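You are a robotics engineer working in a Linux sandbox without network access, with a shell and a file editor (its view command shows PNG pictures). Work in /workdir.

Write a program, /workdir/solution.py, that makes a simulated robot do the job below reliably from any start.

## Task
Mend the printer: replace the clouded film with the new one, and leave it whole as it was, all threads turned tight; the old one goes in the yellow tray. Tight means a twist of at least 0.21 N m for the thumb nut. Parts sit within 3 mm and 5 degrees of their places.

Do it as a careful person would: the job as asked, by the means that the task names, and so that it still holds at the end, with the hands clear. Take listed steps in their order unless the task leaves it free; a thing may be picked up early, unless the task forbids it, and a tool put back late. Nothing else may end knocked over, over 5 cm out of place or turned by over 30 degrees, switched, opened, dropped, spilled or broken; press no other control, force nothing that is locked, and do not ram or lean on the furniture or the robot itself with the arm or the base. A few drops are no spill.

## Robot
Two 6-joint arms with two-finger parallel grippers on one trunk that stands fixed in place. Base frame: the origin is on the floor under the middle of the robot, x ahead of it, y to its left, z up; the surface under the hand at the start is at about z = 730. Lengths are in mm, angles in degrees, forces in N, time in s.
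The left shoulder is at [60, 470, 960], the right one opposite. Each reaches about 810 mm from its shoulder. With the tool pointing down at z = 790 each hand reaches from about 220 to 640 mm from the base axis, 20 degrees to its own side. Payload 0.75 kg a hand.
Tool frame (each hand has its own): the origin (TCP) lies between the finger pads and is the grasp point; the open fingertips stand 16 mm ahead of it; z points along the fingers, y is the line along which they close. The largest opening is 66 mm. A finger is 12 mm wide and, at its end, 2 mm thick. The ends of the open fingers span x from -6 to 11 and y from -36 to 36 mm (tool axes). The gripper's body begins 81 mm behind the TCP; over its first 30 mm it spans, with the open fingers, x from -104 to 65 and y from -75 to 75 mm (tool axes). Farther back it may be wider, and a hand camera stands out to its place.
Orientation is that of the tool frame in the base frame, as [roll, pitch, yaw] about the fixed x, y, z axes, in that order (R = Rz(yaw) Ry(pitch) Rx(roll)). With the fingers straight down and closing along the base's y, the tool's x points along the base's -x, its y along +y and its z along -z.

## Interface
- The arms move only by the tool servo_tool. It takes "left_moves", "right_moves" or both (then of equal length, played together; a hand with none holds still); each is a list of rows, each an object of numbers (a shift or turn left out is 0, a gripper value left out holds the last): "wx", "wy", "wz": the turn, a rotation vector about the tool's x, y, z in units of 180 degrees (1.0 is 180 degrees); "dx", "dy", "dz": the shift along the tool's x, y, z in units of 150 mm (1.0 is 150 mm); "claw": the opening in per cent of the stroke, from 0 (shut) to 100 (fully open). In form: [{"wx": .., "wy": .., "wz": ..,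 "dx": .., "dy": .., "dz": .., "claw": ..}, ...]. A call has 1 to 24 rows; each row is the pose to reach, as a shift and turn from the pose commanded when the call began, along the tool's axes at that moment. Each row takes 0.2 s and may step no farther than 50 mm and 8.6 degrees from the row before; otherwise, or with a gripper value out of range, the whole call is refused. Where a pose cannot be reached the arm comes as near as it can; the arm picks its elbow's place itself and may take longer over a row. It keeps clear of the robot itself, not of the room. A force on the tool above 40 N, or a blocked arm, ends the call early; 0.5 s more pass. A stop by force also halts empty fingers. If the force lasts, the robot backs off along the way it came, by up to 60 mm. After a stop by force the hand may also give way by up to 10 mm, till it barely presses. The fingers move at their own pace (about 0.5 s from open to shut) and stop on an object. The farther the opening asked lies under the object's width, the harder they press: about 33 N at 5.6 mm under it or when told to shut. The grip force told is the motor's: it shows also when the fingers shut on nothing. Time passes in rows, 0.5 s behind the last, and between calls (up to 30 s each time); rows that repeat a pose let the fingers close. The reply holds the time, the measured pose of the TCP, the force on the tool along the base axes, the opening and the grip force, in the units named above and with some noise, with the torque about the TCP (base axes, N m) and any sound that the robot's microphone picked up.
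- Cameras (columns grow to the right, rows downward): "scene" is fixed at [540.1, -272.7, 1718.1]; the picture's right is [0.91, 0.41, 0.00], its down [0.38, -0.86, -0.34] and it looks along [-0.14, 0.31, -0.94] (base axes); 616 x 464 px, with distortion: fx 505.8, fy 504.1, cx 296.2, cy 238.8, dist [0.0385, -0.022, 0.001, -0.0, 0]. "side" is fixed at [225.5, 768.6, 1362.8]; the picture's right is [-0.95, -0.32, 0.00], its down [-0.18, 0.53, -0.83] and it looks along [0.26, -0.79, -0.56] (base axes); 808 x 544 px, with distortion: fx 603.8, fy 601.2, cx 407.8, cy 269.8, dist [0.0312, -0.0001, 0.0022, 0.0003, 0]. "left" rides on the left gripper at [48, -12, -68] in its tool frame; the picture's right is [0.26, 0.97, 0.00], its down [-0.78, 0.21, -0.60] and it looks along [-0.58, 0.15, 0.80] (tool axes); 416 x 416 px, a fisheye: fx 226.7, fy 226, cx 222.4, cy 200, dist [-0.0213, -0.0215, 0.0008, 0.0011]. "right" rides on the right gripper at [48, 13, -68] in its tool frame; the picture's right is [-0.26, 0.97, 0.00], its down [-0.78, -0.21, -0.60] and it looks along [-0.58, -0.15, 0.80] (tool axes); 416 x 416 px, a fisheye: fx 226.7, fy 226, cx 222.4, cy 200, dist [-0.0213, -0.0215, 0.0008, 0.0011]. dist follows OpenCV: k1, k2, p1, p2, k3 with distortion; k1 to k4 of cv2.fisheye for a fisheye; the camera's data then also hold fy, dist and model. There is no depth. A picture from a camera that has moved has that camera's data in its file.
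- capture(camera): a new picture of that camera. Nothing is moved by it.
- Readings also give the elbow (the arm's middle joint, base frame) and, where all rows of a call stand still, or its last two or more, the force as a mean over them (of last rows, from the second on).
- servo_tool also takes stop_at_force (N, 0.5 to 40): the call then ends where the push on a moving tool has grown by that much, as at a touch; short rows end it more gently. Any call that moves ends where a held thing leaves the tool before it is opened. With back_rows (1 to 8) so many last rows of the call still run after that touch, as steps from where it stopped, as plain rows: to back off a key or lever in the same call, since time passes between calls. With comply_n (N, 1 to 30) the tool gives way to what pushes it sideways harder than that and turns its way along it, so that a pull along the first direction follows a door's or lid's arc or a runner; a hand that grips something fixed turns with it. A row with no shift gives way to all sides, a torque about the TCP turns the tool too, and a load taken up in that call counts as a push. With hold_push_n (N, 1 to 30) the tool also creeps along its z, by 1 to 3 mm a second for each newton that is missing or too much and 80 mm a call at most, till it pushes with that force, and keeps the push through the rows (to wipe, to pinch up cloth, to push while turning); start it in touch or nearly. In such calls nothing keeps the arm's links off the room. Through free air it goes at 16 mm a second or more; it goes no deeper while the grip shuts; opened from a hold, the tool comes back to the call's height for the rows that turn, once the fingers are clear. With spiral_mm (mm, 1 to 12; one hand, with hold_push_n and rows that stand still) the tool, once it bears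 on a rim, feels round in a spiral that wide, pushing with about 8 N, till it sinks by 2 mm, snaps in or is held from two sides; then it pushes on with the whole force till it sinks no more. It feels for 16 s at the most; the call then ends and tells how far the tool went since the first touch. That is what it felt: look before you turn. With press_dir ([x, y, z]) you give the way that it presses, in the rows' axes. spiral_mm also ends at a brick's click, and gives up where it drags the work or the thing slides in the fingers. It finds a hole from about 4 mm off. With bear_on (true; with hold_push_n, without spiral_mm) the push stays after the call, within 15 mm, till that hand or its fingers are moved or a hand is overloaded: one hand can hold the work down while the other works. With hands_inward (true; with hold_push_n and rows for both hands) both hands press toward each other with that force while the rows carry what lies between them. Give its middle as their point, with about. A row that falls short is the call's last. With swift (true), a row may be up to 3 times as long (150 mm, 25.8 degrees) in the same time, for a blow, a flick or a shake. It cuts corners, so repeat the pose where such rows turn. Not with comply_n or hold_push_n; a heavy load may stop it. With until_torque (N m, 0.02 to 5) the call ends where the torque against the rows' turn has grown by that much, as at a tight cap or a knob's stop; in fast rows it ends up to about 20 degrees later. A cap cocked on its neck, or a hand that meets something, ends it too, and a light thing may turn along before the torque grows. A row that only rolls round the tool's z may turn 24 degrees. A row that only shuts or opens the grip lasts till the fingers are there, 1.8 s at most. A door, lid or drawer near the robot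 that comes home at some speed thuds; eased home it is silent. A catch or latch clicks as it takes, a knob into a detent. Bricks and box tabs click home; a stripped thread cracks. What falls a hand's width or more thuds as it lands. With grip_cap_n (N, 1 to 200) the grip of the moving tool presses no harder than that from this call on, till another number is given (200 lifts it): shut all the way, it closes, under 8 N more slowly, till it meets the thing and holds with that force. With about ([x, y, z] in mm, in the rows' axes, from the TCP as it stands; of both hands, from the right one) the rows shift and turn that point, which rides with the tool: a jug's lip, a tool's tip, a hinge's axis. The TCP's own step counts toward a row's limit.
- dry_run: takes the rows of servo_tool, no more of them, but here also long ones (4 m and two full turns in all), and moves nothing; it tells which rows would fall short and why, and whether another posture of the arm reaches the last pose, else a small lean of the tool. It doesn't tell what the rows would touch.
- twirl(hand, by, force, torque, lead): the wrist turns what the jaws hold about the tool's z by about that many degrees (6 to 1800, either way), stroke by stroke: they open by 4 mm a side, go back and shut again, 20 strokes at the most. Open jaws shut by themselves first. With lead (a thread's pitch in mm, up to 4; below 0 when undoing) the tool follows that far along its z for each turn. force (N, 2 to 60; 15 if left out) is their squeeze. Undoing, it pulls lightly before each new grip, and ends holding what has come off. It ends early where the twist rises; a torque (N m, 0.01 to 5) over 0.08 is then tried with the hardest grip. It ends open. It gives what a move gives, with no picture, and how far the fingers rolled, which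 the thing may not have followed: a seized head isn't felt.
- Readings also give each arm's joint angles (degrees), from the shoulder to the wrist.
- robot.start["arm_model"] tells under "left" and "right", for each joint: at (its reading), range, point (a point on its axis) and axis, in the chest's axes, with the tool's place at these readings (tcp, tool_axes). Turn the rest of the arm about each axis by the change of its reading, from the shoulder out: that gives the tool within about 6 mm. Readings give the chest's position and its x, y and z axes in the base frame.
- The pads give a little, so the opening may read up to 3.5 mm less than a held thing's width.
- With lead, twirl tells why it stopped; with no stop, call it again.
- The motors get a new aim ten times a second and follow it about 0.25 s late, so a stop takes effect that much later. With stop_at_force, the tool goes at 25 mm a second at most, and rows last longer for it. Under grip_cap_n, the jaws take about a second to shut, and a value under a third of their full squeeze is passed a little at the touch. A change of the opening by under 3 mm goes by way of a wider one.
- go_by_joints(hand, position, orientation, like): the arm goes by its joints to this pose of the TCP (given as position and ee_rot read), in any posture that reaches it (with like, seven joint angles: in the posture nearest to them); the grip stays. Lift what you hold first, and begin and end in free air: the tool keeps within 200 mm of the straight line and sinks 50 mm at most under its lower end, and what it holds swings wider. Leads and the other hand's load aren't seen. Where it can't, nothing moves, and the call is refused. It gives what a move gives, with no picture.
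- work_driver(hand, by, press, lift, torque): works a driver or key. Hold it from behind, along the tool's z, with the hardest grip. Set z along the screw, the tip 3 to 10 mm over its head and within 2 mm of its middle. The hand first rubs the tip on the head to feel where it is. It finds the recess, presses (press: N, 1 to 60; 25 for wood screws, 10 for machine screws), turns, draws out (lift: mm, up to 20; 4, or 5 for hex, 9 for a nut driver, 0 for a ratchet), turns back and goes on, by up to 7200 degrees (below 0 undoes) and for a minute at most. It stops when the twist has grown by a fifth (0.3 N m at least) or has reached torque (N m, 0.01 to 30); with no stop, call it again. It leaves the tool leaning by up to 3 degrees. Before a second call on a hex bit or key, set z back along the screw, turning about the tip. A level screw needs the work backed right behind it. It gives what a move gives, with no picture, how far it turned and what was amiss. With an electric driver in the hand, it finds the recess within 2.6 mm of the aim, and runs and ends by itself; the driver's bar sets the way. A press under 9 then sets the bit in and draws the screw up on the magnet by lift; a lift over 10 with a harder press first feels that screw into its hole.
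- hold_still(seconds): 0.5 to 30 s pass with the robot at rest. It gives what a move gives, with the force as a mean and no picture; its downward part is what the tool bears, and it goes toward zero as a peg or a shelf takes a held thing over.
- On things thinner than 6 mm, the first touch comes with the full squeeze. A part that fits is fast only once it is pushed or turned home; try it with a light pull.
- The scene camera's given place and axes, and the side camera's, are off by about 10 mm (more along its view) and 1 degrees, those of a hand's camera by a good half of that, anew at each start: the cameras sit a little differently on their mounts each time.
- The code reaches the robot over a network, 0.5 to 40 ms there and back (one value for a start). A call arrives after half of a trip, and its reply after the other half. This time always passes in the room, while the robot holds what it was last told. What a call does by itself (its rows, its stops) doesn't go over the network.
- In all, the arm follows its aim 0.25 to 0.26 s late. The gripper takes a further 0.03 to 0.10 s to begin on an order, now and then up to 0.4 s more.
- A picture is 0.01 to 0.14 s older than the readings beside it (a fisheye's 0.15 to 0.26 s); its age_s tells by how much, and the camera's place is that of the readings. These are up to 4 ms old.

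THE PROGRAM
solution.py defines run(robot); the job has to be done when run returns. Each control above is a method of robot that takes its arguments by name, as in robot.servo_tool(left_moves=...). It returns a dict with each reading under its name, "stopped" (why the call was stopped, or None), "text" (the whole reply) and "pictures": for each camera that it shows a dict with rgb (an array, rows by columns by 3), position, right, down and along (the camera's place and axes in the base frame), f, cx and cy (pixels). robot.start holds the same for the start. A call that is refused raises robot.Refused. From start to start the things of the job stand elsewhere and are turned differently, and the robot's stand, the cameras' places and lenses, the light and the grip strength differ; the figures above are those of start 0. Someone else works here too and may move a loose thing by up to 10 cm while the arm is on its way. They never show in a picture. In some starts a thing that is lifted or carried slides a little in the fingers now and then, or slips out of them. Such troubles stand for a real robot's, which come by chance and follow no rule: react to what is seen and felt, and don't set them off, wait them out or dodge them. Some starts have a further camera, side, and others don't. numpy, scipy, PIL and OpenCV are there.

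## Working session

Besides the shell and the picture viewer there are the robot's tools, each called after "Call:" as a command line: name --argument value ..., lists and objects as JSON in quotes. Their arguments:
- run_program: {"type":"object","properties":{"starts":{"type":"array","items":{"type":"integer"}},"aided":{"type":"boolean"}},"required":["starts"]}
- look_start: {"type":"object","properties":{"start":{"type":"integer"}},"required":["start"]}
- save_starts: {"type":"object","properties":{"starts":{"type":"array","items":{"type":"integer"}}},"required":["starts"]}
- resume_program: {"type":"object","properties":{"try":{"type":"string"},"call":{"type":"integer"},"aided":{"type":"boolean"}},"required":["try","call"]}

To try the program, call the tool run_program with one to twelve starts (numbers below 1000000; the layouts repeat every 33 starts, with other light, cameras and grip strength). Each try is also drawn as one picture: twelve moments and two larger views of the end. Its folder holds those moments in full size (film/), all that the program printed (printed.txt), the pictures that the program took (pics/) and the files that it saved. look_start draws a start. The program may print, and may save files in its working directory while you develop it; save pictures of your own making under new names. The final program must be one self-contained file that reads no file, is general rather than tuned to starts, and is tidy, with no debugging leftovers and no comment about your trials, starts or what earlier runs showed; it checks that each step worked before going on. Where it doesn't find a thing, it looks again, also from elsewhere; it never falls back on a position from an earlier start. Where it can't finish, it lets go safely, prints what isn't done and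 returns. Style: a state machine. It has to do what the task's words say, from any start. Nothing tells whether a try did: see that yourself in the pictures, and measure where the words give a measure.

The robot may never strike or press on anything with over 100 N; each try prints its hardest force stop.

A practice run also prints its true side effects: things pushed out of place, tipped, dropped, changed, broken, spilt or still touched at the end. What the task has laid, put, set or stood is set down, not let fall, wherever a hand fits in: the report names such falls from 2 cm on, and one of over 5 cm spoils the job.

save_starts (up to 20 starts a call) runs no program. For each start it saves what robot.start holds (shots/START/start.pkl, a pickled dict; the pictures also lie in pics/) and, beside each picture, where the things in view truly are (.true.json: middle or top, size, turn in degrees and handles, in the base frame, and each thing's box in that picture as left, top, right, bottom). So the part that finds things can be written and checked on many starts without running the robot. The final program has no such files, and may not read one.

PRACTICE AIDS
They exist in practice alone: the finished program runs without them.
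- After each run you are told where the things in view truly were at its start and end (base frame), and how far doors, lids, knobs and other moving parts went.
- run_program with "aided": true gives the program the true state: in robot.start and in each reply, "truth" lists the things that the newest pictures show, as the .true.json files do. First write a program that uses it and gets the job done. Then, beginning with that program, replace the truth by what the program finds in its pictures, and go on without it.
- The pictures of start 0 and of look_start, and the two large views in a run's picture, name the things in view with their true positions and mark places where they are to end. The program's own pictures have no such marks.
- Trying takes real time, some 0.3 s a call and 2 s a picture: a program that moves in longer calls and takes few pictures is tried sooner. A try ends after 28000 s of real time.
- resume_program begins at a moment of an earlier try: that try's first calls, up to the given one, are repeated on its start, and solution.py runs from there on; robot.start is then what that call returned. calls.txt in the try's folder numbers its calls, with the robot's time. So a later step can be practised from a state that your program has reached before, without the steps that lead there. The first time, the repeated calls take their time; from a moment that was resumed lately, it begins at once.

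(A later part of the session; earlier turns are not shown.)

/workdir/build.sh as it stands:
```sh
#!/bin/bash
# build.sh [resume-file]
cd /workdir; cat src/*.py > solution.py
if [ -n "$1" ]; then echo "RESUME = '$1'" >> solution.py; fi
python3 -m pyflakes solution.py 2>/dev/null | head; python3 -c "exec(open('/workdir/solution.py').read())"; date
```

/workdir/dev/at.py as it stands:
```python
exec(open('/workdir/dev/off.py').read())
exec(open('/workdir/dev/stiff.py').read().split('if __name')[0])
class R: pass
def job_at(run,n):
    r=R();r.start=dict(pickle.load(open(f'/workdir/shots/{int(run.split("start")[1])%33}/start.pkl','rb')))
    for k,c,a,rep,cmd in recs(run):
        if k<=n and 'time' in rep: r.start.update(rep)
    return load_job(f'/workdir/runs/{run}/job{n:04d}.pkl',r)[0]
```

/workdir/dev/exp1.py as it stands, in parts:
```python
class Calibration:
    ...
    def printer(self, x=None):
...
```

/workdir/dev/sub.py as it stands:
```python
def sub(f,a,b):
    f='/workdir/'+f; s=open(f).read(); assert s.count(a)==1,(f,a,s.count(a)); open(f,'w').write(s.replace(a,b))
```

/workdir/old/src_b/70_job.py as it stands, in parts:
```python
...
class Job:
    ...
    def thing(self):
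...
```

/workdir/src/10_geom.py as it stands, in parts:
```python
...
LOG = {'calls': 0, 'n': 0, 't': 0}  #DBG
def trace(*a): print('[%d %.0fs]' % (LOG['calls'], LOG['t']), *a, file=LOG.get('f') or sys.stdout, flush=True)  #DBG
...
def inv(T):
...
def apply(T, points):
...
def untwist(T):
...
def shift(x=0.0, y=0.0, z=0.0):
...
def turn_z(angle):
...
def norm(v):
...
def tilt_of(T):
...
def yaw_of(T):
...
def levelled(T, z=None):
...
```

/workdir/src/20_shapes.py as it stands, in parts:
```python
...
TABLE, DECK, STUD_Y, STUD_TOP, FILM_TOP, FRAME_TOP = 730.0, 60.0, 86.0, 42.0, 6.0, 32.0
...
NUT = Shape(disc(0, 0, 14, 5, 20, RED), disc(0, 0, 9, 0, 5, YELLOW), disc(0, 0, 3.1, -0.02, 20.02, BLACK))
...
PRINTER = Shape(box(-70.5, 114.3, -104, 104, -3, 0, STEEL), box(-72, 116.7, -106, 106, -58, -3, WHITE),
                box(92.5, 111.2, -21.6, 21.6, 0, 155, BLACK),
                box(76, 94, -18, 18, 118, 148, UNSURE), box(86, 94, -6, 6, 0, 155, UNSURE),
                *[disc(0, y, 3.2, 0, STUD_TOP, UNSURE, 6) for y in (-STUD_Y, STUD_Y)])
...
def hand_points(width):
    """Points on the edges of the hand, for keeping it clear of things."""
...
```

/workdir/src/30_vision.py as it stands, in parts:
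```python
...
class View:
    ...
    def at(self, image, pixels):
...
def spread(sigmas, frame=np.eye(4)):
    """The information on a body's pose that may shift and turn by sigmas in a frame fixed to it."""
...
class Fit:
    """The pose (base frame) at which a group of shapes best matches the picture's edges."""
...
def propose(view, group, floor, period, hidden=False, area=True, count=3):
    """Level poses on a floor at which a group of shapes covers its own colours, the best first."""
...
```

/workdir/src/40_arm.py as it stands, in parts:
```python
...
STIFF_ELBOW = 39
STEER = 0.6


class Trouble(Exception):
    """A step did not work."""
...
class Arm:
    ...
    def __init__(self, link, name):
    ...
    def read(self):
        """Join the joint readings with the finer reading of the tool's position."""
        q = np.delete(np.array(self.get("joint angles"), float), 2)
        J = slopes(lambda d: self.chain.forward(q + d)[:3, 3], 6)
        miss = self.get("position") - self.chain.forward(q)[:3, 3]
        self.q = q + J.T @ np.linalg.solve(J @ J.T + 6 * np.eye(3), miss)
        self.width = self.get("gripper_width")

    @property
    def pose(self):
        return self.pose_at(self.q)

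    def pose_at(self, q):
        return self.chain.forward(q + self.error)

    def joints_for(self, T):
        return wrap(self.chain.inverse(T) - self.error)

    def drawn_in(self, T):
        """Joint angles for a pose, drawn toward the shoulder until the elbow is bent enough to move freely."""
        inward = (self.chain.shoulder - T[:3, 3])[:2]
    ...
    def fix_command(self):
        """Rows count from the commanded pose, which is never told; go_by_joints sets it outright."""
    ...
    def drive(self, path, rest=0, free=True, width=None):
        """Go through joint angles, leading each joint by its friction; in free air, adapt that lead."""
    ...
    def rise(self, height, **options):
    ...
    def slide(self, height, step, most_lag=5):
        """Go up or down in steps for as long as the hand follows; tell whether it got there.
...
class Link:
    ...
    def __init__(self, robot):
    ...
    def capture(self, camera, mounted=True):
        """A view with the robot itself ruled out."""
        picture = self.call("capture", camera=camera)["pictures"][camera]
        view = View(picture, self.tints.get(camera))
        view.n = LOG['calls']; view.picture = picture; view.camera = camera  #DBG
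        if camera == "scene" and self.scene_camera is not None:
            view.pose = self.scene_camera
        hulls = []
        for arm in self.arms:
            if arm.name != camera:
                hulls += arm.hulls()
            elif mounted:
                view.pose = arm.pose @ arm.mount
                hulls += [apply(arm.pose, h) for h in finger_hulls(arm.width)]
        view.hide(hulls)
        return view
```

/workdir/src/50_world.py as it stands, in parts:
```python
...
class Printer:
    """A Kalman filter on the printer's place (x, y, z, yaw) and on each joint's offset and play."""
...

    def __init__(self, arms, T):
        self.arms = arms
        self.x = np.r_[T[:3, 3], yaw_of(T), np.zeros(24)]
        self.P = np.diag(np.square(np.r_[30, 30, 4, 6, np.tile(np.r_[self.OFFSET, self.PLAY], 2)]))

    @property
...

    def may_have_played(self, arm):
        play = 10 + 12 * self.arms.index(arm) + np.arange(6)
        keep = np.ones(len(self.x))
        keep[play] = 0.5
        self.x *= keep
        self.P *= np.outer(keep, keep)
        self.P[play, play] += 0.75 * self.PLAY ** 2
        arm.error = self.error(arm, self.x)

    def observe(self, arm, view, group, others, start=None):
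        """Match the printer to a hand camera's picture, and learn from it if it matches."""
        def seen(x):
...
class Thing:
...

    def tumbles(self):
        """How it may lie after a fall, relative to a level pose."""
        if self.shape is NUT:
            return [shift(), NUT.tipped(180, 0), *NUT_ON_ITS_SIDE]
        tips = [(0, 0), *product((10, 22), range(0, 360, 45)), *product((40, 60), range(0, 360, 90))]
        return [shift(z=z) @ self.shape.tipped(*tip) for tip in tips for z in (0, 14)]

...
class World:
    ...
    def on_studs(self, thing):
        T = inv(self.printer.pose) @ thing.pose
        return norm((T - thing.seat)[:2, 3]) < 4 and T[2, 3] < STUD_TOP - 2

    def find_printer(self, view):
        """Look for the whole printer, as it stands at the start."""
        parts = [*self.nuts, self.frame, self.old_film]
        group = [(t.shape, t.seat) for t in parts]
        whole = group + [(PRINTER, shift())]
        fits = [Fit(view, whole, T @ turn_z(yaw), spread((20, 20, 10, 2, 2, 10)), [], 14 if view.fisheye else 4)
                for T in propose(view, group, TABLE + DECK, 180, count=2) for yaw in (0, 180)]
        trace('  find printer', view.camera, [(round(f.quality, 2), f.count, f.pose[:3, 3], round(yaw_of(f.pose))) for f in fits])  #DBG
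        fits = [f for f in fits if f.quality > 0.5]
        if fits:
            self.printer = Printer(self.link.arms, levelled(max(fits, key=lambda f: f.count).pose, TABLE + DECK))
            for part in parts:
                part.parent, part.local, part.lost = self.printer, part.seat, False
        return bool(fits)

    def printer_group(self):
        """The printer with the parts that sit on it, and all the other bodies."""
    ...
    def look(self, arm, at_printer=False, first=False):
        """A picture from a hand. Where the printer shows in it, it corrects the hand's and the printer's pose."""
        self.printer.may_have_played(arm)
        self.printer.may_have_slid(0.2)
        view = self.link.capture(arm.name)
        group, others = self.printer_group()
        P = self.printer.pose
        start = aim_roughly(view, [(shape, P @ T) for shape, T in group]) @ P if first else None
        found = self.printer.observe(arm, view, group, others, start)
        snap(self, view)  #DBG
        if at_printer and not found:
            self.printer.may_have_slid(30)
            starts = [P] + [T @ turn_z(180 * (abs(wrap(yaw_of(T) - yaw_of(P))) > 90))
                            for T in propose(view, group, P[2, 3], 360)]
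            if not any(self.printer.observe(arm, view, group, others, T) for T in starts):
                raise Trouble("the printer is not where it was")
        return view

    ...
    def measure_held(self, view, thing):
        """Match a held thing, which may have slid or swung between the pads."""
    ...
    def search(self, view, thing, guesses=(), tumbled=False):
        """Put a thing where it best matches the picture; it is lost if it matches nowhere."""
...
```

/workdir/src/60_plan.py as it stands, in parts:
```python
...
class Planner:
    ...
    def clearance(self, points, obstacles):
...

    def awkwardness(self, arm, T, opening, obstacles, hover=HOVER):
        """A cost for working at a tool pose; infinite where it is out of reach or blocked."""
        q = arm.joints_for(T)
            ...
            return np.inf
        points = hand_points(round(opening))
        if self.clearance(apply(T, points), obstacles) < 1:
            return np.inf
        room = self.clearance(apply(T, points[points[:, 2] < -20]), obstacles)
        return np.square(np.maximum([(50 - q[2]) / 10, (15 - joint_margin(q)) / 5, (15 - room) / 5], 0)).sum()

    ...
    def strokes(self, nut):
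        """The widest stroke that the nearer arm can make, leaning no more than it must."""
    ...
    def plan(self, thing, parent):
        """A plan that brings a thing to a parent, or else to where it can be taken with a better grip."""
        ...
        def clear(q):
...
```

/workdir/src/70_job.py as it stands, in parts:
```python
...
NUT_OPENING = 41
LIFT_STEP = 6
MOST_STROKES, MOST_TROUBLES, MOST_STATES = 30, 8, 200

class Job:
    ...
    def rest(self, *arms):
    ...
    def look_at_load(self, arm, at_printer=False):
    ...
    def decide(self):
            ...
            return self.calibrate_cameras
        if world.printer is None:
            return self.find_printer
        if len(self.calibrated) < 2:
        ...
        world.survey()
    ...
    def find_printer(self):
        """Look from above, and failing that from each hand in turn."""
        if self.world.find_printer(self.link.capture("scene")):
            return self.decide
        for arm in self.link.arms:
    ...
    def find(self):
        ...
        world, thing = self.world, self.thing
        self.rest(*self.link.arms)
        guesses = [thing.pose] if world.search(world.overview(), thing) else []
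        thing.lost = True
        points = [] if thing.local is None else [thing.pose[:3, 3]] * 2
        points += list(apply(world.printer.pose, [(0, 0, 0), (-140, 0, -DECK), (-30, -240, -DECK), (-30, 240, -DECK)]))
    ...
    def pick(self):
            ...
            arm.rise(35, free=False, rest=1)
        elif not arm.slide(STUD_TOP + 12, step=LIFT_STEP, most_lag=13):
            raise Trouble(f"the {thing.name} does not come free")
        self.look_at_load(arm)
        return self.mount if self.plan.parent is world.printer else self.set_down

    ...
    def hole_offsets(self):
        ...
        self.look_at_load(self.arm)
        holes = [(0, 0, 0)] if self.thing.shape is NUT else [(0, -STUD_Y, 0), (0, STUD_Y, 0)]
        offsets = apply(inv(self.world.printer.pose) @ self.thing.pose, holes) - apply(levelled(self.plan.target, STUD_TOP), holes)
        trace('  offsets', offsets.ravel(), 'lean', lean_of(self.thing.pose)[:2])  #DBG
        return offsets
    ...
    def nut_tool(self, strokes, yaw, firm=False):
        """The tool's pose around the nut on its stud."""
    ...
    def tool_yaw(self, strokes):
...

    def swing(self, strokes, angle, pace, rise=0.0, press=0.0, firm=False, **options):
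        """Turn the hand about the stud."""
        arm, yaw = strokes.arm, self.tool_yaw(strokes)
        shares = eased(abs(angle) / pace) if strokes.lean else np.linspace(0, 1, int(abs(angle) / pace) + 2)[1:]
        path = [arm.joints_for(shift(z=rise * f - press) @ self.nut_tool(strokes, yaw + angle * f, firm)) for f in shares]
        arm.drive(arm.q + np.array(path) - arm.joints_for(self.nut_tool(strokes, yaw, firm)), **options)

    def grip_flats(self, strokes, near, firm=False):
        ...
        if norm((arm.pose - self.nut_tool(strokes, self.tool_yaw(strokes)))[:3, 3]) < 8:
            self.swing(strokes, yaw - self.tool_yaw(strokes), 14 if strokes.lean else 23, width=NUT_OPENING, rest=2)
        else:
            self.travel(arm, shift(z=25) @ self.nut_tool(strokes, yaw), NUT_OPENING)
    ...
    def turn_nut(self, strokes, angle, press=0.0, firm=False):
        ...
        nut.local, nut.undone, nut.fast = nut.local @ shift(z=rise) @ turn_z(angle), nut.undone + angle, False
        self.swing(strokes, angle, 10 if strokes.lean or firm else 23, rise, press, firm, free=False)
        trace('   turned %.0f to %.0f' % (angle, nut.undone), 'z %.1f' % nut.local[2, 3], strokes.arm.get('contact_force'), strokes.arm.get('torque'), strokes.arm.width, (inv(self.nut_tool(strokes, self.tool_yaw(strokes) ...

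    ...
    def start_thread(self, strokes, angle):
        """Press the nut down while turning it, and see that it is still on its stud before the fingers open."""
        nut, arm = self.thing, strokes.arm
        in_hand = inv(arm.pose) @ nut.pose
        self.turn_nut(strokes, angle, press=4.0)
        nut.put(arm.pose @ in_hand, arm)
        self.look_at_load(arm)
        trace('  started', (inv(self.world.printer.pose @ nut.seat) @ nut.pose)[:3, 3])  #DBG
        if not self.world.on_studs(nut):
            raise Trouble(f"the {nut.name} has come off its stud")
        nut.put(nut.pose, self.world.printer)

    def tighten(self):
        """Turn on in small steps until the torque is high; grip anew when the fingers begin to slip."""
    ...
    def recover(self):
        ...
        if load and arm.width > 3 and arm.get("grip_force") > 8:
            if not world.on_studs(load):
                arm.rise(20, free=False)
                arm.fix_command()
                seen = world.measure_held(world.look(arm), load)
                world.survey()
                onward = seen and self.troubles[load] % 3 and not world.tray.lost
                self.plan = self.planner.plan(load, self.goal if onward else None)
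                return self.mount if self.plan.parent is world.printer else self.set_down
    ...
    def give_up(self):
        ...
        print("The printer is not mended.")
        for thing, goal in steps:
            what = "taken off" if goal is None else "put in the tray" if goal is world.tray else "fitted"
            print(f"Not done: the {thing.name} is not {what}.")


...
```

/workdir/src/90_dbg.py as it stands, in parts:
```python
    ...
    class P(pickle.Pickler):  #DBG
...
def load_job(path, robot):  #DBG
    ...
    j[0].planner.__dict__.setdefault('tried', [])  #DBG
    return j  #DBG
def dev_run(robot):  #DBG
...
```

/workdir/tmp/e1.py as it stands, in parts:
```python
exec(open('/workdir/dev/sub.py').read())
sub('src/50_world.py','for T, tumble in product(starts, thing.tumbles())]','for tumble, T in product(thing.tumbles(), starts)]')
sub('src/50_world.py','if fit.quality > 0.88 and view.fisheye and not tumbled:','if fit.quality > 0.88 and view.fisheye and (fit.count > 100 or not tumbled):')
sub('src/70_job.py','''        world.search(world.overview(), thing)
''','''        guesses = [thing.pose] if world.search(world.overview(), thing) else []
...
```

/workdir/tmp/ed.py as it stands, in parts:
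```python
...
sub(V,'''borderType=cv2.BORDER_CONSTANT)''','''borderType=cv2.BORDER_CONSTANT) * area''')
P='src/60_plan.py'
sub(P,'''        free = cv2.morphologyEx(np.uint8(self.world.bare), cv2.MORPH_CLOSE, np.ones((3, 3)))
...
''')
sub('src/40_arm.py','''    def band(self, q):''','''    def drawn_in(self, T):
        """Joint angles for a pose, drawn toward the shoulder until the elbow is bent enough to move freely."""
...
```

```bash
cd /workdir && python3 - <<'E'
exec(open('dev/sub.py').read())
W='src/50_world.py'; J='src/70_job.py'; P='src/60_plan.py'; A='src/40_arm.py'
sub(W,'''    def __init__(self, arms, T):
        self.arms = arms
        self.x = np.r_[T[:3, 3], yaw_of(T), np.zeros(24)]
        self.P = np.diag(np.square(np.r_[30, 30, 4, 6, np.tile(np.r_[self.OFFSET, self.PLAY], 2)]))
''','''    def __init__(self, arms):
        self.arms, self.lost = arms, True
        self.x = np.r_[0, 0, TABLE + DECK, np.zeros(25)]
        self.P = np.diag(np.square(np.r_[0, 0, 4, 0, np.tile(np.r_[self.OFFSET, self.PLAY], 2)]))
''')
sub(W,'''    def may_have_played(self, arm):''','''    def put_roughly(self, T):
        self.x[[0, 1, 3]], self.lost = (*T[:2, 3], yaw_of(T)), False
        self.P[[0, 1, 3], [0, 1, 3]] += np.square([30, 30, 6])

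    def may_have_played(self, arm):''')
sub(W,'''            view.pose = arm.pose @ arm.mount
            return True
''','''            view.pose, self.lost = arm.pose @ arm.mount, False
            return True
''')
sub(W,'''        T = inv(self.printer.pose) @ thing.pose
        return norm((T - thing.seat)[:2, 3]) < 4 and T[2, 3] < STUD_TOP - 2
''','''        """Whether a stud reaches into one of a part's holes."""
        x, y, z = apply(inv(self.printer.pose) @ thing.pose, thing.holes).T
        return ((np.hypot(x, abs(y) - STUD_Y) < (4 if thing.shape is NUT else 8)) & (z < STUD_TOP - 2)).any()
''')
sub(W,'''    def tumbles(self):''','''    @property
    def holes(self):
        return [(0, 0, 0)] if self.shape is NUT else [(0, -STUD_Y, 0), (0, STUD_Y, 0)]

    def tumbles(self):''')
sub(W,'''        """Look for the whole printer, as it stands at the start."""
        parts = [*self.nuts, self.frame, self.old_film]
        group = [(t.shape, t.seat) for t in parts]
        whole = group + [(PRINTER, shift())]
        fits = [Fit(view, whole, T @ turn_z(yaw), spread((20, 20, 10, 2, 2, 10)), [], 14 if view.fisheye else 4)
                for T in propose(view, group, TABLE + DECK, 180, count=2) for yaw in (0, 180)]
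''','''        """Look for the printer with the parts that sit on it; at the start it is whole."""
        parts = [*self.nuts, self.frame, self.old_film]
        group, others = [(PRINTER, shift())] + [(t.shape, t.seat) for t in parts], []
        if self.printer:
            group, others = self.printer_group()
        fits = [Fit(view, group, T @ turn_z(yaw), spread((20, 20, 10, 2, 2, 10)), others, 14 if view.fisheye else 4)
                for T in propose(view, group[1:], TABLE + DECK, 180, count=2) for yaw in (0, 180)]
''')
sub(W,'''        fits = [f for f in fits if f.quality > 0.5]
        if fits:
            self.printer = Printer(self.link.arms, levelled(max(fits, key=lambda f: f.count).pose, TABLE + DECK))
            for part in parts:
                part.parent, part.local, part.lost = self.printer, part.seat, False
        return bool(fits)
''','''        fits = [fit for fit in fits if fit.quality > 0.5]
        if self.printer:
            fits = [fit for fit in fits if norm(untwist(inv(self.printer.pose) @ fit.pose)) < 140]
        elif fits:
            self.printer = Printer(self.link.arms)
            for part in parts:
                part.parent, part.local, part.lost = self.printer, part.seat, False
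        if fits:
            self.printer.put_roughly(max(fits, key=lambda fit: fit.count).pose)
        return bool(fits)
''')
sub(W,'''            if not any(self.printer.observe(arm, view, group, others, T) for T in starts):
''','''            if not any(self.printer.observe(arm, view, group, others, T) for T in starts):
                self.printer.lost = True
''')
sub(J,'''        if world.printer is None:
''','''        if world.printer is None or world.printer.lost:
''')
sub(J,'''        if self.world.find_printer(self.link.capture("scene")):
''','''        self.rest(*self.link.arms)
        self.calibrated.clear()
        if self.world.find_printer(self.link.capture("scene")):
''')
sub(J,'''        holes = [(0, 0, 0)] if self.thing.shape is NUT else [(0, -STUD_Y, 0), (0, STUD_Y, 0)]
        offsets = apply(inv(self.world.printer.pose) @ self.thing.pose, holes) - apply(levelled(self.plan.target, STUD_TOP), holes)
''','''        tips = apply(levelled(self.plan.target, STUD_TOP), self.thing.holes)
        offsets = apply(inv(self.world.printer.pose) @ self.thing.pose, self.thing.holes) - tips
''')
sub(J,'''        elif not arm.slide(STUD_TOP + 12, step=LIFT_STEP, most_lag=13):
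            raise Trouble(f"the {thing.name} does not come free")
        self.look_at_load(arm)
''','''        elif not arm.slide(STUD_TOP + 12, step=6, most_lag=11):
            raise Trouble(f"the {thing.name} does not come free")
        self.look_at_load(arm)
        if world.on_studs(thing):
            raise Trouble(f"the {thing.name} still hangs on a stud")
''')
sub(J,"LIFT_STEP = 6\n","")
sub(A,"STEER = 0.6\n","")
sub(A,"STEER *","0.6 *")
sub(J,'''            if not world.on_studs(load):
                arm.rise(20, free=False)
                arm.fix_command()
''','''            world.measure_held(world.look(arm), load)
            if not world.on_studs(load) and arm.slide(20, step=7, most_lag=11):
                arm.fix_command()
''')
sub(P,'''        points = hand_points(round(opening))
        if self.clearance(apply(T, points), obstacles) < 1:
            return np.inf
        room = self.clearance(apply(T, points[points[:, 2] < -20]), obstacles)
''','''        if self.clearance(apply(T, hand_points(round(opening))), obstacles) < 1:
            return np.inf
        room = self.room(T, opening, obstacles)
''')
sub(P,'''    def awkwardness(self''','''    def room(self, T, opening, obstacles):
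        """The clearance of the hand behind its fingertips."""
        points = hand_points(round(opening))
        return self.clearance(apply(T, points[points[:, 2] < -20]), obstacles)

    def awkwardness(self''')
sub(J,'''    def swing(self, strokes, angle, pace, rise=0.0, press=0.0, firm=False, **options):
        """Turn the hand about the stud."""
''','''    def swing(self, strokes, angle, pace, rise=0.0, press=0.0, firm=False):
        """Rows of joint angles that turn the hand about the stud."""
''')
sub(J,'''        arm.drive(arm.q + np.array(path) - arm.joints_for(self.nut_tool(strokes, yaw, firm)), **options)
''','''        return arm.q + np.array(path) - arm.joints_for(self.nut_tool(strokes, yaw, firm))
''')
sub(J,'''            self.swing(strokes, yaw - self.tool_yaw(strokes), 14 if strokes.lean else 23, width=NUT_OPENING, rest=2)
''','''            path = self.swing(strokes, yaw - self.tool_yaw(strokes), 14 if strokes.lean else 23)
            arm.drive(path, rest=2, width=NUT_OPENING)
''')
sub(J,'''        self.swing(strokes, angle, 10 if strokes.lean or firm else 23, rise, press, firm, free=False)
''','''        strokes.arm.drive(self.swing(strokes, angle, 10 if strokes.lean or firm else 23, rise, press, firm), free=False)
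''')
sub(J,'''        """Press the nut down while turning it, and see that it is still on its stud before the fingers open."""
        nut, arm = self.thing, strokes.arm
        in_hand = inv(arm.pose) @ nut.pose
        self.turn_nut(strokes, angle, press=4.0)
''','''        """Press the nut down while turning it, and see that it is still on its stud before the fingers open.

        A hand that leans because the nut has slid in it stops short of the tower.
        """
        nut, arm = self.thing, strokes.arm
        in_hand, obstacles = inv(arm.pose) @ nut.pose, self.planner.obstacles(nut)
        rooms = [self.planner.room(arm.pose_at(q), arm.width, obstacles) for q in self.swing(strokes, angle, 6, press=4.0)]
        trace('  least room %.1f' % min(rooms), 'tilt %.1f' % tilt_of(inv(self.nut_tool(strokes, self.tool_yaw(strokes))) @ arm.pose))  #DBG
        if min(rooms) < 4:
            angle *= 0.85 * np.argmax(np.less(rooms, 4)) / len(rooms)
        self.turn_nut(strokes, angle, press=4.0)
''')
sub(J,'''        for thing, goal in steps:
            what = "taken off" if goal is None else "put in the tray" if goal is world.tray else "fitted"
            print(f"Not done: the {thing.name} is not {what}.")
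''','''        for thing in dict.fromkeys(thing for thing, _ in steps):
            what = "laid in the tray" if thing is world.old_film else "screwed on tight" if thing.shape is NUT else "fitted"
            print(f"Not done: the {thing.name} is not {what}.")
''')
E
./build.sh; cat > /tmp/a.py <<'E'
exec(open('/workdir/dev/at.py').read())
import re,glob
res=[]
for f in sorted(glob.glob('/workdir/runs/0[23]*/log.txt')):
    run=f.split('/')[-2]
    if not 21<=int(run[:3])<=32: continue
    t=open(f).read()
    for m in re.finditer(r'STATE lower_on_studs \w+ thumb nut(?:(?!STATE).)*\[(\d+) \d+s\] STATE screw_on',t,re.S):
        try: job=job_at(run,int(m[1]))
        except Exception as e: continue
        nut=job.thing; LOG['f']=open('/dev/null','w'); s=job.planner.strokes(nut); arm=s.arm
        angle=-(job.tool_yaw(s)-s.low); ob=job.planner.obstacles(nut)
        rooms=[job.planner.room(arm.pose_at(q),arm.width,ob) for q in job.swing(s,angle,6,press=4.)]
        res.append((round(min(rooms),1),run,m[1],s.lean,round(angle),round(angle*.85*np.argmax(np.less(rooms,4))/len(rooms))))
for r in sorted(res)[:25]: print(r)
print(len(res),np.percentile([r[0] for r in res],[25,50,75]))
E
export OMP_NUM_THREADS=1 OPENBLAS_NUM_THREADS=1; python3 /tmp/a.py
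```

```text
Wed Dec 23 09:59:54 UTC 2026
(np.float64(-0.1), '032_start208', '431', 0, -334, -111)
(np.float64(0.2), '023_start195', '374', 0, -333, -121)
(np.float64(1.4), '023_start194', '491', 0, -332, -126)
(np.float64(1.6), '021_start117', '366', 0, -327, -116)
(np.float64(1.7), '022_start136', '476', 0, -333, -116)
(np.float64(1.9), '029_start602', '398', 0, -333, -121)
(np.float64(2.1), '023_start193', '332', 0, -333, -111)
(np.float64(2.2), '023_start184', '340', 0, -326, -111)
(np.float64(2.2), '023_start188', '341', 0, -334, -117)
(np.float64(2.3), '023_start185', '283', 0, -333, -126)
(np.float64(2.4), '024_start198', '430', 0, -334, -122)
(np.float64(2.5), '021_start130', '407', 0, -327, -116)
(np.float64(2.5), '022_start141', '295', 0, -332, -126)
(np.float64(2.5), '022_start146', '267', 0, -333, -126)
(np.float64(2.6), '024_start199', '414', 0, -334, -117)
(np.float64(2.6), '031_start206', '399', 0, -334, -122)
(np.float64(2.6), '031_start206', '496', 0, -333, -121)
(np.float64(2.7), '023_start187', '373', 0, -333, -111)
(np.float64(2.8), '023_start184', '280', 0, -327, -132)
(np.float64(3.0), '022_start135', '331', 0, -331, -126)
(np.float64(3.0), '022_start145', '397', 0, -333, -202)
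(np.float64(3.3), '022_start139', '606', 0, -333, -142)
(np.float64(3.3), '023_start186', '346', 0, -327, -116)
(np.float64(3.3), '023_start197', '339', 0, -327, -121)
(np.float64(3.4), '022_start143', '418', 0, -333, -116)
116 [3.68 4.5  5.5 ]
```

```bash
cd /workdir && for x in 023_start195:374 023_start194:491 021_start117:366 022_start136:476 029_start602:398; do r=${x%:*}; n=${x#*:}; echo == $x; grep -A8 "^\[$n .*STATE screw_on" runs/$r/log.txt | tail -7 | cut -c1-170; done; grep -c "printer slid" runs/02[1-9]*/log.txt | awk -F: '{s+=$2} END {print s}'
```

```text
== 023_start195:374
[375 580s]    turned -333 to 1827 z 37.4 [-1.3, 3.0, 8.8] [0.48, 0.21, 0.04] 26.2 [0.75 0.19 3.48] -210.3
[376 580s]   look left q 0.21 47 [ 0.78 -1.94  1.48 -0.45  0.09 -0.03]
[376 580s]   measure left thumb nut q 1.00 49 [-0.26 -0.    1.3   0.4  -0.24 -0.17] err [-0.6  4.7  0.8] -1 tilt 0
[376 580s]   started [-0.52 -0.82  5.59]
[378 584s]   look left q 0.80 172 [-0.37  0.02  0.1   0.07 -0.18 -0.12]
[378 584s]   measure left thumb nut q 1.00 88 [ 0.49  1.08 -0.16  0.1  -0.04  0.73] err [-0.8  4.7  0.6] 1 tilt 0
[380 586s]    settled 2 [ 0.78 -0.28  0.77  0.1  -0.67  0.21]
== 023_start194:491
[492 749s]    turned -332 to 1828 z 37.5 [3.6, -3.1, 15.2] [0.14, -0.21, -0.02] 26.0 [ 0.04 -0.24  2.38] -206.8
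[493 749s]   look left q 0.17 51 [ 0.3  -1.88  1.53 -0.14 -0.06 -0.46]
[493 749s]   measure left thumb nut q 1.00 45 [-0.02 -0.08  1.    0.37 -0.4  -0.15] err [-5.2  7.4 -0.9] 2 tilt 0
[493 749s]   started [-0.19  0.7   5.3 ]
[495 754s]   look left q 0.65 148 [ 0.01 -0.12 -0.74 -0.06  0.65  0.28]
[495 754s]   measure left thumb nut q 1.00 87 [ 0.82 -0.49  0.2   0.01  0.03 -3.25] err [-5.6  7.3 -0.7] -2 tilt 0
[499 757s]    settled 4 [ 0.18 -0.85 -0.62 -0.11 -0.24 -0.06]
== 021_start117:366
[367 544s]    turned -327 to 1833 z 37.5 [-3.6, 4.5, 6.2] [0.02, -0.07, 0.02] 26.0 [-0.17 -0.01  2.2 ] -211.7
[369 549s]   look left q 0.70 194 [-0.24  0.08 -0.54 -0.01  0.68  0.05]
[369 549s]   measure left thumb nut q 1.00 76 [ 0.76 -0.82  0.46  0.06  0.05 -0.14] err [-4.3  1.3 -0.9] 0 tilt 0
[370 550s]    settled 1 [-0.19 -0.44  0.7  -0.12 -0.15 -0.24]
[371 551s]   grip 26.0 32.9
[372 554s]    turned -300 to 1534 z 37.1 [3.7, -2.9, 9.3] [0.27, 0.37, -0.05] 26.0 [ 0.44 -0.24 -0.33] -211.9
[374 558s]   look left q 0.71 201 [-0.19  0.41 -0.49  0.09  0.78  0.16]
== 022_start136:476
[477 628s]    turned -333 to 1827 z 37.6 [-8.1, 6.3, 8.9] [0.02, -0.3, 0.04] 26.2 [-0.27  0.    1.38] -211.6
[478 628s]   look left q 0.79 179 [-5.17  0.29 -0.16 -0.43  0.45 -2.88]
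[478 628s]   printer slid?
[478 628s]   measure left thumb nut q 1.00 47 [-0.02 -0.08  1.26 -0.67 -0.17 -0.25] err [ 0.   3.2 -0.2] 0 tilt 0
[478 628s]   started [ 0.85 -0.68  5.47]
[480 632s]   look left q 0.75 161 [ 3.98  0.09 -0.12 -0.26  0.53  2.71]
[480 632s]   printer slid?
== 029_start602:398
[399 605s]    turned -333 to 1827 z 37.4 [2.6, -3.3, 14.0] [0.65, 0.21, -0.06] 26.0 [ 0.04 -0.33  2.2 ] -212.0
[400 605s]   look left q 0.13 44 [-1.47  0.18  3.36  0.01  0.02 -0.21]
[400 605s]   measure left thumb nut q 1.00 44 [ 0.09  0.13  0.62 -0.12 -0.23 -0.1 ] 
[400 605s]   started [ 0.49 -0.65  5.33]
[402 610s]   look left q 0.74 175 [-0.31 -0.08 -0.09 -0.41  0.78  0.23]
[402 610s]   measure left thumb nut q 1.00 86 [ 0.46 -0.43  0.08 -0.06 -0.05 -0.37] 
[403 611s]    settled 1 [ 0.86 -0.38 -0.44  0.   -0.01  0.19]
51
```

```bash
cd /workdir && export OMP_NUM_THREADS=1 OPENBLAS_NUM_THREADS=1; sed -i 's/,press=4\.)/)/' /tmp/a.py && sed -i 's/s.lean,round(angle)/s.lean,round(tilt_of(inv(job.nut_tool(s,job.tool_yaw(s)))@arm.pose),1),round(angle)/' /tmp/a.py && python3 /tmp/a.py | (head -12; tail -1)
```

```text
(np.float64(-0.1), '032_start208', '431', 0, np.float64(5.5), -334, -122)
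(np.float64(3.3), '022_start139', '606', 0, np.float64(2.3), -333, -142)
(np.float64(3.4), '022_start136', '476', 0, np.float64(2.2), -333, -116)
(np.float64(3.8), '023_start195', '374', 0, np.float64(1.7), -333, -137)
(np.float64(4.3), '029_start600', '337', 0, np.float64(3.7), -333, 0)
(np.float64(4.6), '022_start143', '269', 0, np.float64(0.6), -326, 0)
(np.float64(4.6), '023_start184', '340', 0, np.float64(3.2), -326, 0)
(np.float64(4.6), '023_start188', '341', 0, np.float64(1.9), -334, 0)
(np.float64(4.6), '023_start193', '332', 0, np.float64(2.3), -333, 0)
(np.float64(4.6), '031_start206', '399', 0, np.float64(1.8), -334, 0)
(np.float64(4.8), '029_start606', '287', 0, np.float64(1.8), -328, 0)
(np.float64(4.9), '029_start604', '382', 0, np.float64(0.4), -333, 0)
```

```bash
cd /workdir && python3 - <<'E'
exec(open('dev/sub.py').read())
sub('src/70_job.py',"self.swing(strokes, angle, 6, press=4.0)]","self.swing(strokes, angle, 6)]")
sub('src/90_dbg.py',"    return j  #DBG","    j[0].world.printer and j[0].world.printer.__dict__.setdefault('lost', False)  #DBG\n    return j  #DBG")
E
./build.sh "032_start208/job0431.pkl 032_start208/job0437.pkl"; echo "STOP_AT=('pick',); ANYWAY=True" >> solution.py
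```

```text
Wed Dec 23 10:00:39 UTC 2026
```

Call:
resume_program --try "runs/032_start208" --call 431 --aided true

```text
start 208: the program ran to its end; ended at 722 s after 43 calls; force stops 0; side effects: none; picture: runs/037_start208/film.png
truly, at the start (base frame, mm): new film middle [412.0, -337.0, 740.0], turned 29.0 degrees; vat frame middle [483.0, -75.0, 809.0], turned -90.0 degrees; thumb nut middle [483.0, 11.0, 832.0], turned -90.0 degrees; thumb nut middle [483.0, -161.0, 832.0], turned -90.0 degrees; clouded film middle [473.0, -75.0, 800.0], turned -90.0 degrees; yellow tray top [455.0, 175.0, 734.0], turned -90.0 degrees; small printer middle [505.0, -75.0, 837.0], turned -90.0 degrees; yellow tray middle [455.0, 175.0, 742.0], turned -90.0 degrees
truly, at the end (base frame, mm): new film middle [472.0, -75.0, 800.0], turned -90.0 degrees; vat frame middle [482.0, -75.0, 809.0], turned -90.0 degrees; thumb nut middle [394.0, 24.0, 740.0], turned -13.0 degrees; thumb nut middle [483.0, -160.0, 832.0], turned -72.0 degrees; clouded film middle [458.0, 175.0, 744.0], turned 0.0 degrees; yellow tray top [455.0, 175.0, 734.0], turned -90.0 degrees; small printer middle [505.0, -74.0, 837.0], turned -90.0 degrees; printed van middle [385.0, 465.0, 739.0], turned 10.0 degrees; brown parts box right front ear middle [346.0, 566.0, 731.0], turned to -0.0 degrees (shut 90.0, open 0.0); brown parts box right side middle [433.0, 566.0, 731.0], turned to 0.0 degrees (shut 90.0, open 0.0); yellow tray middle [455.0, 175.0, 742.0], turned -90.0 degrees; magnet tin middle [505.0, 460.0, 738.0], turned -98.0 degrees; brown parts box right back ear middle [517.0, 566.0, 731.0], turned to 0.0 degrees (shut 90.0, open 0.0); sealed resin bottle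 middle [840.0, -300.0, 822.0], turned -98.0 degrees; brown parts box front wall middle [349.0, 670.0, 731.0], turned to -0.0 degrees (shut 90.0, open 0.0); brown parts box middle [433.0, 670.0, 731.0], turned -90.0 degrees
truly, parts that move: brown parts box right side turns from 90 (shut) to 0 (open) degrees: 0 at the start, 0 to 0 on the way, 0 at the end; brown parts box right front ear turns from 90 (shut) to 0 (open) degrees: -0 at the start, -0 to -0 on the way, -0 at the end; brown parts box right back ear turns from 90 (shut) to 0 (open) degrees: 0 at the start, 0 to 0 on the way, 0 at the end; brown parts box front wall turns from 90 (shut) to 0 (open) degrees: -0 at the start, -0 to -0 on the way, -0 at the end; brown parts box wall top turns from 90 (shut) to 0 (open) degrees: -0 at the start, -0 to -0 on the way, -0 at the end; brown parts box inner wall turns from 90 (shut) to 0 (open) degrees: 0 at the start, 0 to 0 on the way, 0 at the end; brown parts box back wall turns from 90 (shut) to 0 (open) degrees: -0 at the start, -0 to -0 on the way, -0 at the end
```

Call:
resume_program --try "runs/032_start208" --call 437 --aided true

```text
start 208: the program ran to its end; ended at 763 s after 57 calls; force stops 0; side effects: none; picture: runs/038_start208/film.png
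truly, at the start (base frame, mm): new film middle [412.0, -337.0, 740.0], turned 29.0 degrees; vat frame middle [483.0, -75.0, 809.0], turned -90.0 degrees; thumb nut middle [483.0, 11.0, 832.0], turned -90.0 degrees; thumb nut middle [483.0, -161.0, 832.0], turned -90.0 degrees; clouded film middle [473.0, -75.0, 800.0], turned -90.0 degrees; yellow tray top [455.0, 175.0, 734.0], turned -90.0 degrees; small printer middle [505.0, -75.0, 837.0], turned -90.0 degrees; yellow tray middle [455.0, 175.0, 742.0], turned -90.0 degrees
truly, at the end (base frame, mm): new film middle [489.0, -60.0, 800.0], turned -99.0 degrees; vat frame middle [499.0, -61.0, 809.0], turned -99.0 degrees; thumb nut middle [394.0, 24.0, 740.0], turned -13.0 degrees; thumb nut middle [484.0, -147.0, 832.0], turned 97.0 degrees; clouded film middle [458.0, 175.0, 744.0], turned 0.0 degrees; yellow tray top [455.0, 175.0, 734.0], turned -90.0 degrees; small printer middle [519.0, -66.0, 837.0], turned -99.0 degrees; printed van middle [385.0, 465.0, 739.0], turned 10.0 degrees; yellow tray middle [455.0, 175.0, 742.0], turned -90.0 degrees; brown parts box right front ear middle [346.0, 566.0, 731.0], turned to -0.0 degrees (shut 90.0, open 0.0); brown parts box right side middle [433.0, 566.0, 731.0], turned to 0.0 degrees (shut 90.0, open 0.0); magnet tin middle [505.0, 460.0, 738.0], turned -98.0 degrees; brown parts box right back ear middle [517.0, 566.0, 731.0], turned to 0.0 degrees (shut 90.0, open 0.0); brown parts box front wall middle [349.0, 670.0, 731.0], turned to -0.0 degrees (shut 90.0, open 0.0); brown parts box middle [433.0, 670.0, 731.0], turned -90.0 degrees; sealed resin bottle middle [840.0, -300.0, 822.0], turned -98.0 degrees
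truly, parts that move: brown parts box right front ear turns from 90 (shut) to 0 (open) degrees: -0 at the start, -0 to -0 on the way, -0 at the end; brown parts box right side turns from 90 (shut) to 0 (open) degrees: 0 at the start, 0 to 0 on the way, 0 at the end; brown parts box right back ear turns from 90 (shut) to 0 (open) degrees: 0 at the start, 0 to 0 on the way, 0 at the end; brown parts box front wall turns from 90 (shut) to 0 (open) degrees: -0 at the start, -0 to -0 on the way, -0 at the end; brown parts box wall top turns from 90 (shut) to 0 (open) degrees: -0 at the start, -0 to -0 on the way, -0 at the end; brown parts box inner wall turns from 90 (shut) to 0 (open) degrees: 0 at the start, 0 to 0 on the way, 0 at the end
screw_on: the printer is not where it was
```

```bash
cd /workdir && head -30 runs/037_start208/log.txt | cut -c1-200; echo; head -60 runs/038_start208/log.txt | cut -c1-250
```

```text
[431 0s] STATE screw_on right thumb nut cpu 1
[431 0s]   strokes right (0, np.float64(-131.99018346101974), np.float64(204.00981653898026))
[431 0s]   least room -0.1 tilt 5.5
[432 648s]    turned -122 to 2038 z 38.3 [3.5, 1.8, 13.0] [-0.01, 0.01, 0.06] 26.4 [ 0.55 -0.91 -4.43] 80.6
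[433 648s]   look right q 0.40 72 [ 1.75  1.57 -1.78 -0.56  0.4  -0.03]
[433 648s]   measure right thumb nut q 0.91 39 [-1.69  0.2   1.79  0.11  4.12  0.19] err [ 4.3 -5.3 -0.7] 0 tilt 0
[433 648s]   started [-0.21 -0.74  6.15]
[435 652s]   look right q 0.61 213 [-0.47  0.01 -0.31  0.38 -0.41 -0.15]
[435 652s]   measure right thumb nut q 1.00 67 [-0.97  0.57 -0.    0.1  -0.11 -0.77] err [ 4.2 -4.9 -0.7] 0 tilt 0
[438 655s]    settled 3 [ 0.5   0.08  0.23  0.37 -0.02 -0.04]
[439 656s]   grip 26.2 32.8
[439 656s]   least room 5.5 tilt 0.6
[440 659s]    turned -332 to 1707 z 37.2 [-4.9, -3.4, 10.9] [-0.24, 0.06, 0.02] 25.9 [ 1.83 -0.04  0.33] -131.3
[441 659s]   look right q 0.17 44 [ 3.09 -3.62 -2.55 -0.18  0.06 -1.04]
[441 659s]   measure right thumb nut q 1.00 51 [-0.18 -0.07  0.49 -0.3  -0.36 -0.06] err [ 4.3 -4.6 -0.9] 0 tilt 0
[441 659s]   started [1.02 0.92 4.92]
[443 665s]   look right q 0.69 196 [-0.54  0.32 -0.3   0.43  0.14 -0.25]
[443 665s]   measure right thumb nut q 0.97 69 [-0.73  1.07  0.42  0.07 -0.07 -0.5 ] err [ 4.1 -4.9 -0.5] -0 tilt 0
[444 666s]    settled 1 [ 0.31  0.95 -0.67  0.6  -0.35  0.2 ]
[445 667s]   grip 26.2 33.4
[446 671s]    turned -330 to 1377 z 36.4 [3.9, 3.1, 0.8] [-0.14, -0.29, 0.01] 25.9 [-0.3   0.04  0.39] -131.3
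[448 675s]   look right q 0.69 195 [-0.28  0.37 -0.55  0.42  0.12 -0.05]
[448 675s]   measure right thumb nut q 1.00 71 [-0.07  1.41  0.12  0.09 -0.03 -0.55] err [ 4.2 -4.9 -0.3] -1 tilt 0
[449 676s]    settled 1 [-0.68  0.22 -0.    0.31 -0.31  0.17]
[450 677s]   grip 26.2 32.8
[451 681s]    turned -329 to 1047 z 35.6 [2.9, 2.4, -0.7] [-0.05, -0.2, -0.01] 26.2 [-0.45 -0.17  0.05] -131.5
[453 685s]   look right q 0.69 197 [-0.19  0.13 -0.46  0.35  0.04 -0.18]
[453 685s]   measure right thumb nut q 0.98 80 [ 0.58  1.21 -0.   -0.01 -0.07 -0.15] err [ 4.  -5.  -0.3] -2 tilt 0
[454 686s]    settled 1 [-0.83 -0.67 -0.58 -0.27  0.16  0.22]
[455 687s]   grip 26.2 32.6

[437 0s] STATE decide right thumb nut cpu 0
[438 0s]   search scene left thumb nut q 1.00 15 [402.06  20.05 728.09] 65 tilt 1 err [ 7.8 -3.9 -1.9] -12 tilt 0
[438 0s]   search scene clouded film q 1.00 152 [466.64 181.68 733.75] 89 tilt 1 err [ 8.4 -3.4 -0.4] -1 tilt 0
[438 0s]   search scene tray q 0.54 55 [465.37 169.23 729.62] 89 tilt 0 err [10.4 -5.8 -0.4] 89 tilt 0
[438 0s] STATE screw_on right thumb nut cpu 2
[438 0s]   strokes right (0, np.float64(-131.99018346101974), np.float64(204.00981653898026))
[438 0s]   route right 789 0 13 [30. 12.]
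[440 660s]   look right q 0.12 36 [ 0.71 -2.02 -2.2  -0.35  0.03 -0.19]
[440 660s]   look right q 0.09 27 [ 1.89 -0.92 -0.07  0.37 -0.25 -0.83]
[440 660s] TROUBLE the printer is not where it was
[440 660s] STATE recover right thumb nut cpu 4
[444 666s] STATE decide right thumb nut cpu 4
[444 666s] STATE find_printer right thumb nut cpu 4
[444 666s]   route right 789 0 15 [27. 30.]
[446 670s]   find printer scene [(0.64, 123, array([504.39, -64.62, 790.96]), 170), (0.95, 173, array([505.05, -65.  , 788.6 ]), -10), (0.36, 60, array([535.13, 104.04, 777.07]), 172), (0.23, 42, array([542.41,  99.47, 784.22]), -15)]
[446 670s] STATE decide right thumb nut cpu 4
[446 670s] STATE calibrate_arm right thumb nut cpu 4
[446 670s]   route right 789 0 9 [30. 30.]
[448 674s]   look right q 0.96 193 [ 0.62 -1.15 -0.16 -0.02 -0.22 -0.19]
[448 674s]   route right 789 0 4 [30. 30.]
[450 677s]   look right q 0.95 281 [ 0.07  0.02 -0.32  0.   -0.45  0.06]
[450 677s]   route right 789 0 8 [30. 30.]
[452 680s]   look right q 0.92 260 [-0.36  1.31 -0.7   0.03 -0.04  0.01]
[452 680s]   route right 789 0 11 [30. 30.]
[453 683s] STATE decide right thumb nut cpu 5
[453 683s] STATE calibrate_arm right thumb nut cpu 5
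[453 683s]   route left 789 0 11 [30. 30.]
[455 686s]   look left q 0.93 224 [ 1.05 -0.34 -0.85  0.02 -0.32 -0.26]
[455 686s]   route left 789 0 4 [30. 30.]
[457 689s]   look left q 0.92 282 [ 0.11  0.16 -0.03  0.26 -0.23 -0.26]
[457 689s]   route left 789 0 8 [30. 30.]
[459 692s]   look left q 0.83 195 [ 0.03 -1.4  -0.26 -0.17 -0.23  0.13]
[459 692s]   route left 789 0 14 [30. 30.]
[460 695s] STATE decide right thumb nut cpu 6
[461 695s]   search scene left thumb nut q 1.00 16 [402.03  20.05 728.09] 65 tilt 1 err [ 7.8 -3.9 -1.9] -12 tilt 0
[461 695s]   search scene clouded film q 1.00 152 [466.66 181.69 733.75] 89 tilt 1 err [ 8.4 -3.4 -0.4] -1 tilt 0
[461 695s]   search scene tray q 0.54 55 [465.32 169.48 729.62] 89 tilt 0 
[461 695s] STATE screw_on right thumb nut cpu 8
[461 695s]   strokes right (0, np.float64(-120.79501019780021), np.float64(215.2049898021998))
[461 695s]   route right 789 0 14 [30. 12.]
[463 701s]   look right q 0.74 223 [-1.32 -0.48 -0.54 -0.06  0.36  0.23]
[463 701s]   measure right thumb nut q 1.00 69 [-0.62 -0.75  0.7   0.06 -0.04 -3.75] err [ 4.9 -4.7  0.7] -1 tilt 0
[465 704s]   look right q 0.73 202 [-0.4   0.27  0.06  0.19 -0.17  0.08]
[465 704s]   measure right thumb nut q 0.99 79 [-0.86 -0.73 -0.72 -0.09 -0.02  1.31] err [ 4.5 -4.8 -0.1] 1 tilt 0
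[465 704s]    settled 0 [-0.   -0.28  0.4  -0.21 -0.21  2.58]
[466 705s]   grip 26.2 32.9
[467 708s]    turned -318 to 1508 z 36.8 [10.8, 7.9, 1.9] [-0.22, 0.52, 0.09] 26.2 [-0.45  0.01  0.1 ] -120.4
[469 713s]   look right q 0.75 220 [-0.29  0.15 -0.13  0.03 -0.23  0.12]
[469 713s]   measure right thumb nut q 0.99 83 [-1.08  0.16  0.11 -0.01 -0.09 -0.58] err [ 4.3 -4.7 -0.8] -2 tilt 0
[469 713s]    settled 0 [-0.25 -0.5  -0.68 -0.11 -0.28  0.43]
[470 714s]   grip 26.2 32.8
[471 718s]    turned -328 to 1180 z 36.0 [10.1, 7.8, 0.3] [-0.34, 0.43, 0.03] 26.2 [-0.47 -0.19  0.61] -120.2
[473 723s]   look right q 0.76 221 [-0.28  0.05 -0.02  0.01 -0.26  0.08]
[473 723s]   measure right thumb nut q 0.98 82 [-0.84  0.59  0.02 -0.06 -0.03  0.6 ] err [ 4.4 -4.7 -0.7] -2 tilt 0
[475 725s]    settled 2 [ 0.85 -0.37 -0.74  0.42 -0.32  0.05]
[476 726s]   grip 26.2 33.0
[477 730s]    turned -330 to 850 z 35.1 [7.6, 6.2, 0.4] [-0.34, 0.04, 0.01] 26.2 [ 0.47 -0.28  0.83] -120.0
[479 735s]   look right q 0.75 223 [-0.39  0.09 -0.04  0.01 -0.21  0.08]
[479 735s]   measure right thumb nut q 0.98 82 [-0.35  0.96  0.01 -0.1  -0.09  0.66] err [ 4.2 -4.7 -0.6] -2 tilt 0
[479 735s]    settled 0 [ 0.29  0.45 -0.51  0.43 -0.45 -0.89]
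```

```bash
cd /workdir && cat > dev/quals.py <<'E'
import re,glob,sys,collections,numpy as np
lo,hi=int(sys.argv[1]),int(sys.argv[2])
by=collections.defaultdict(list)
for f in sorted(glob.glob('/workdir/runs/0*/log.txt')):
    run=f.split('/')[-2]
    if not lo<=int(run[:3])<=hi: continue
    L=open(f).read().split('\n'); state=''; idx=0
    for i,l in enumerate(L):
        m=re.search(r'STATE (\w+) (.*) cpu',l)
        if m: state=m[1]+' '+m[2].replace('left ','').replace('right ',''); idx=0
        m=re.search(r'^\[(\d+) .*  look (\w+) q (\S+) (\d+)',l)
        if m:
            idx+=1
            if state.startswith(('screw_on','unscrew','tighten')):
                if 'started' in L[i+2] or 'plan' in L[i+2]: continue
            elif state.startswith('mount') and idx==1: pass
            elif state.startswith('inspect'): pass
            elif state.startswith('pick') and idx<3 and 'search' not in L[i+1]: pass
            else: continue
            by[state].append((float(m[3]),int(m[4]),run,m[1]))
for s,v in by.items():
    v.sort(); seen=set(); low=[]
    for x in v:
        if x[2] not in seen: seen.add(x[2]); low.append(x)
    print(s,len(v),np.percentile([x[0] for x in v],[1,5,50]).round(2),' '.join(f'{a}/{b}@{c}:{d}' for a,b,c,d in low[:7]))
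E
python3 dev/quals.py 29 32
```

```text
unscrew thumb nut 574 [0.8  0.84 0.94] 0.65/168@030_start201:79 0.78/222@029_start611:80 0.82/226@029_start604:199 0.82/237@029_start607:53 0.83/234@029_start602:82 0.83/243@031_start207:85 0.84/238@031_start206:83
pick frame 64 [0.82 0.82 0.92] 0.81/356@029_start611:165 0.82/325@031_start208:259 0.82/358@029_start602:191 0.83/388@030_start201:131 0.84/304@031_start205:195 0.86/381@030_start199:158 0.87/386@032_start205:194
pick clouded film 62 [0.04 0.8  0.94] 0.01/3@032_start205:252 0.72/230@031_start204:187 0.8/259@030_start200:208 0.83/295@029_start608:157 0.85/318@030_start203:216 0.86/248@029_start604:275 0.86/278@029_start600:159
mount new film 24 [0.86 0.89 0.97] 0.86/80@029_start600:191 0.88/63@029_start604:311 0.92/49@030_start201:260 0.92/72@029_start607:197 0.93/91@032_start211:190 0.94/61@029_start611:227 0.94/76@032_start208:318
mount frame 23 [0.74 0.77 0.9 ] 0.73/61@029_start607:227 0.77/81@030_start200:320 0.79/93@029_start610:298 0.8/82@029_start600:230 0.85/104@030_start201:323 0.85/109@029_start601:292 0.87/84@032_start211:226
mount thumb nut 44 [0.61 0.63 0.74] 0.6/159@030_start201:356 0.63/169@029_start602:331 0.63/177@029_start611:298 0.63/202@030_start200:366 0.65/190@029_start604:373 0.65/203@029_start610:340 0.66/204@031_start208:422
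screw_on thumb nut 346 [0.1  0.63 0.77] 0.09/29@032_start208:475 0.26/83@032_start211:291 0.37/103@031_start204:347 0.62/158@029_start607:306 0.62/163@029_start602:348 0.63/179@031_start208:473 0.65/200@030_start203:402
tighten thumb nut 107 [0.71 0.74 0.87] 0.7/149@032_start205:536 0.71/215@030_start200:577 0.74/199@029_start602:453 0.75/136@030_start203:461 0.76/145@029_start605:398 0.76/223@029_start606:393 0.77/210@030_start202:537
inspect thumb nut 21 [0.75 0.85 0.92] 0.72/277@030_start203:501 0.85/296@029_start606:434 0.86/298@030_start201:501 0.88/370@032_start210:595 0.89/311@032_start205:577 0.89/350@029_start602:471 0.9/322@029_start607:409
```

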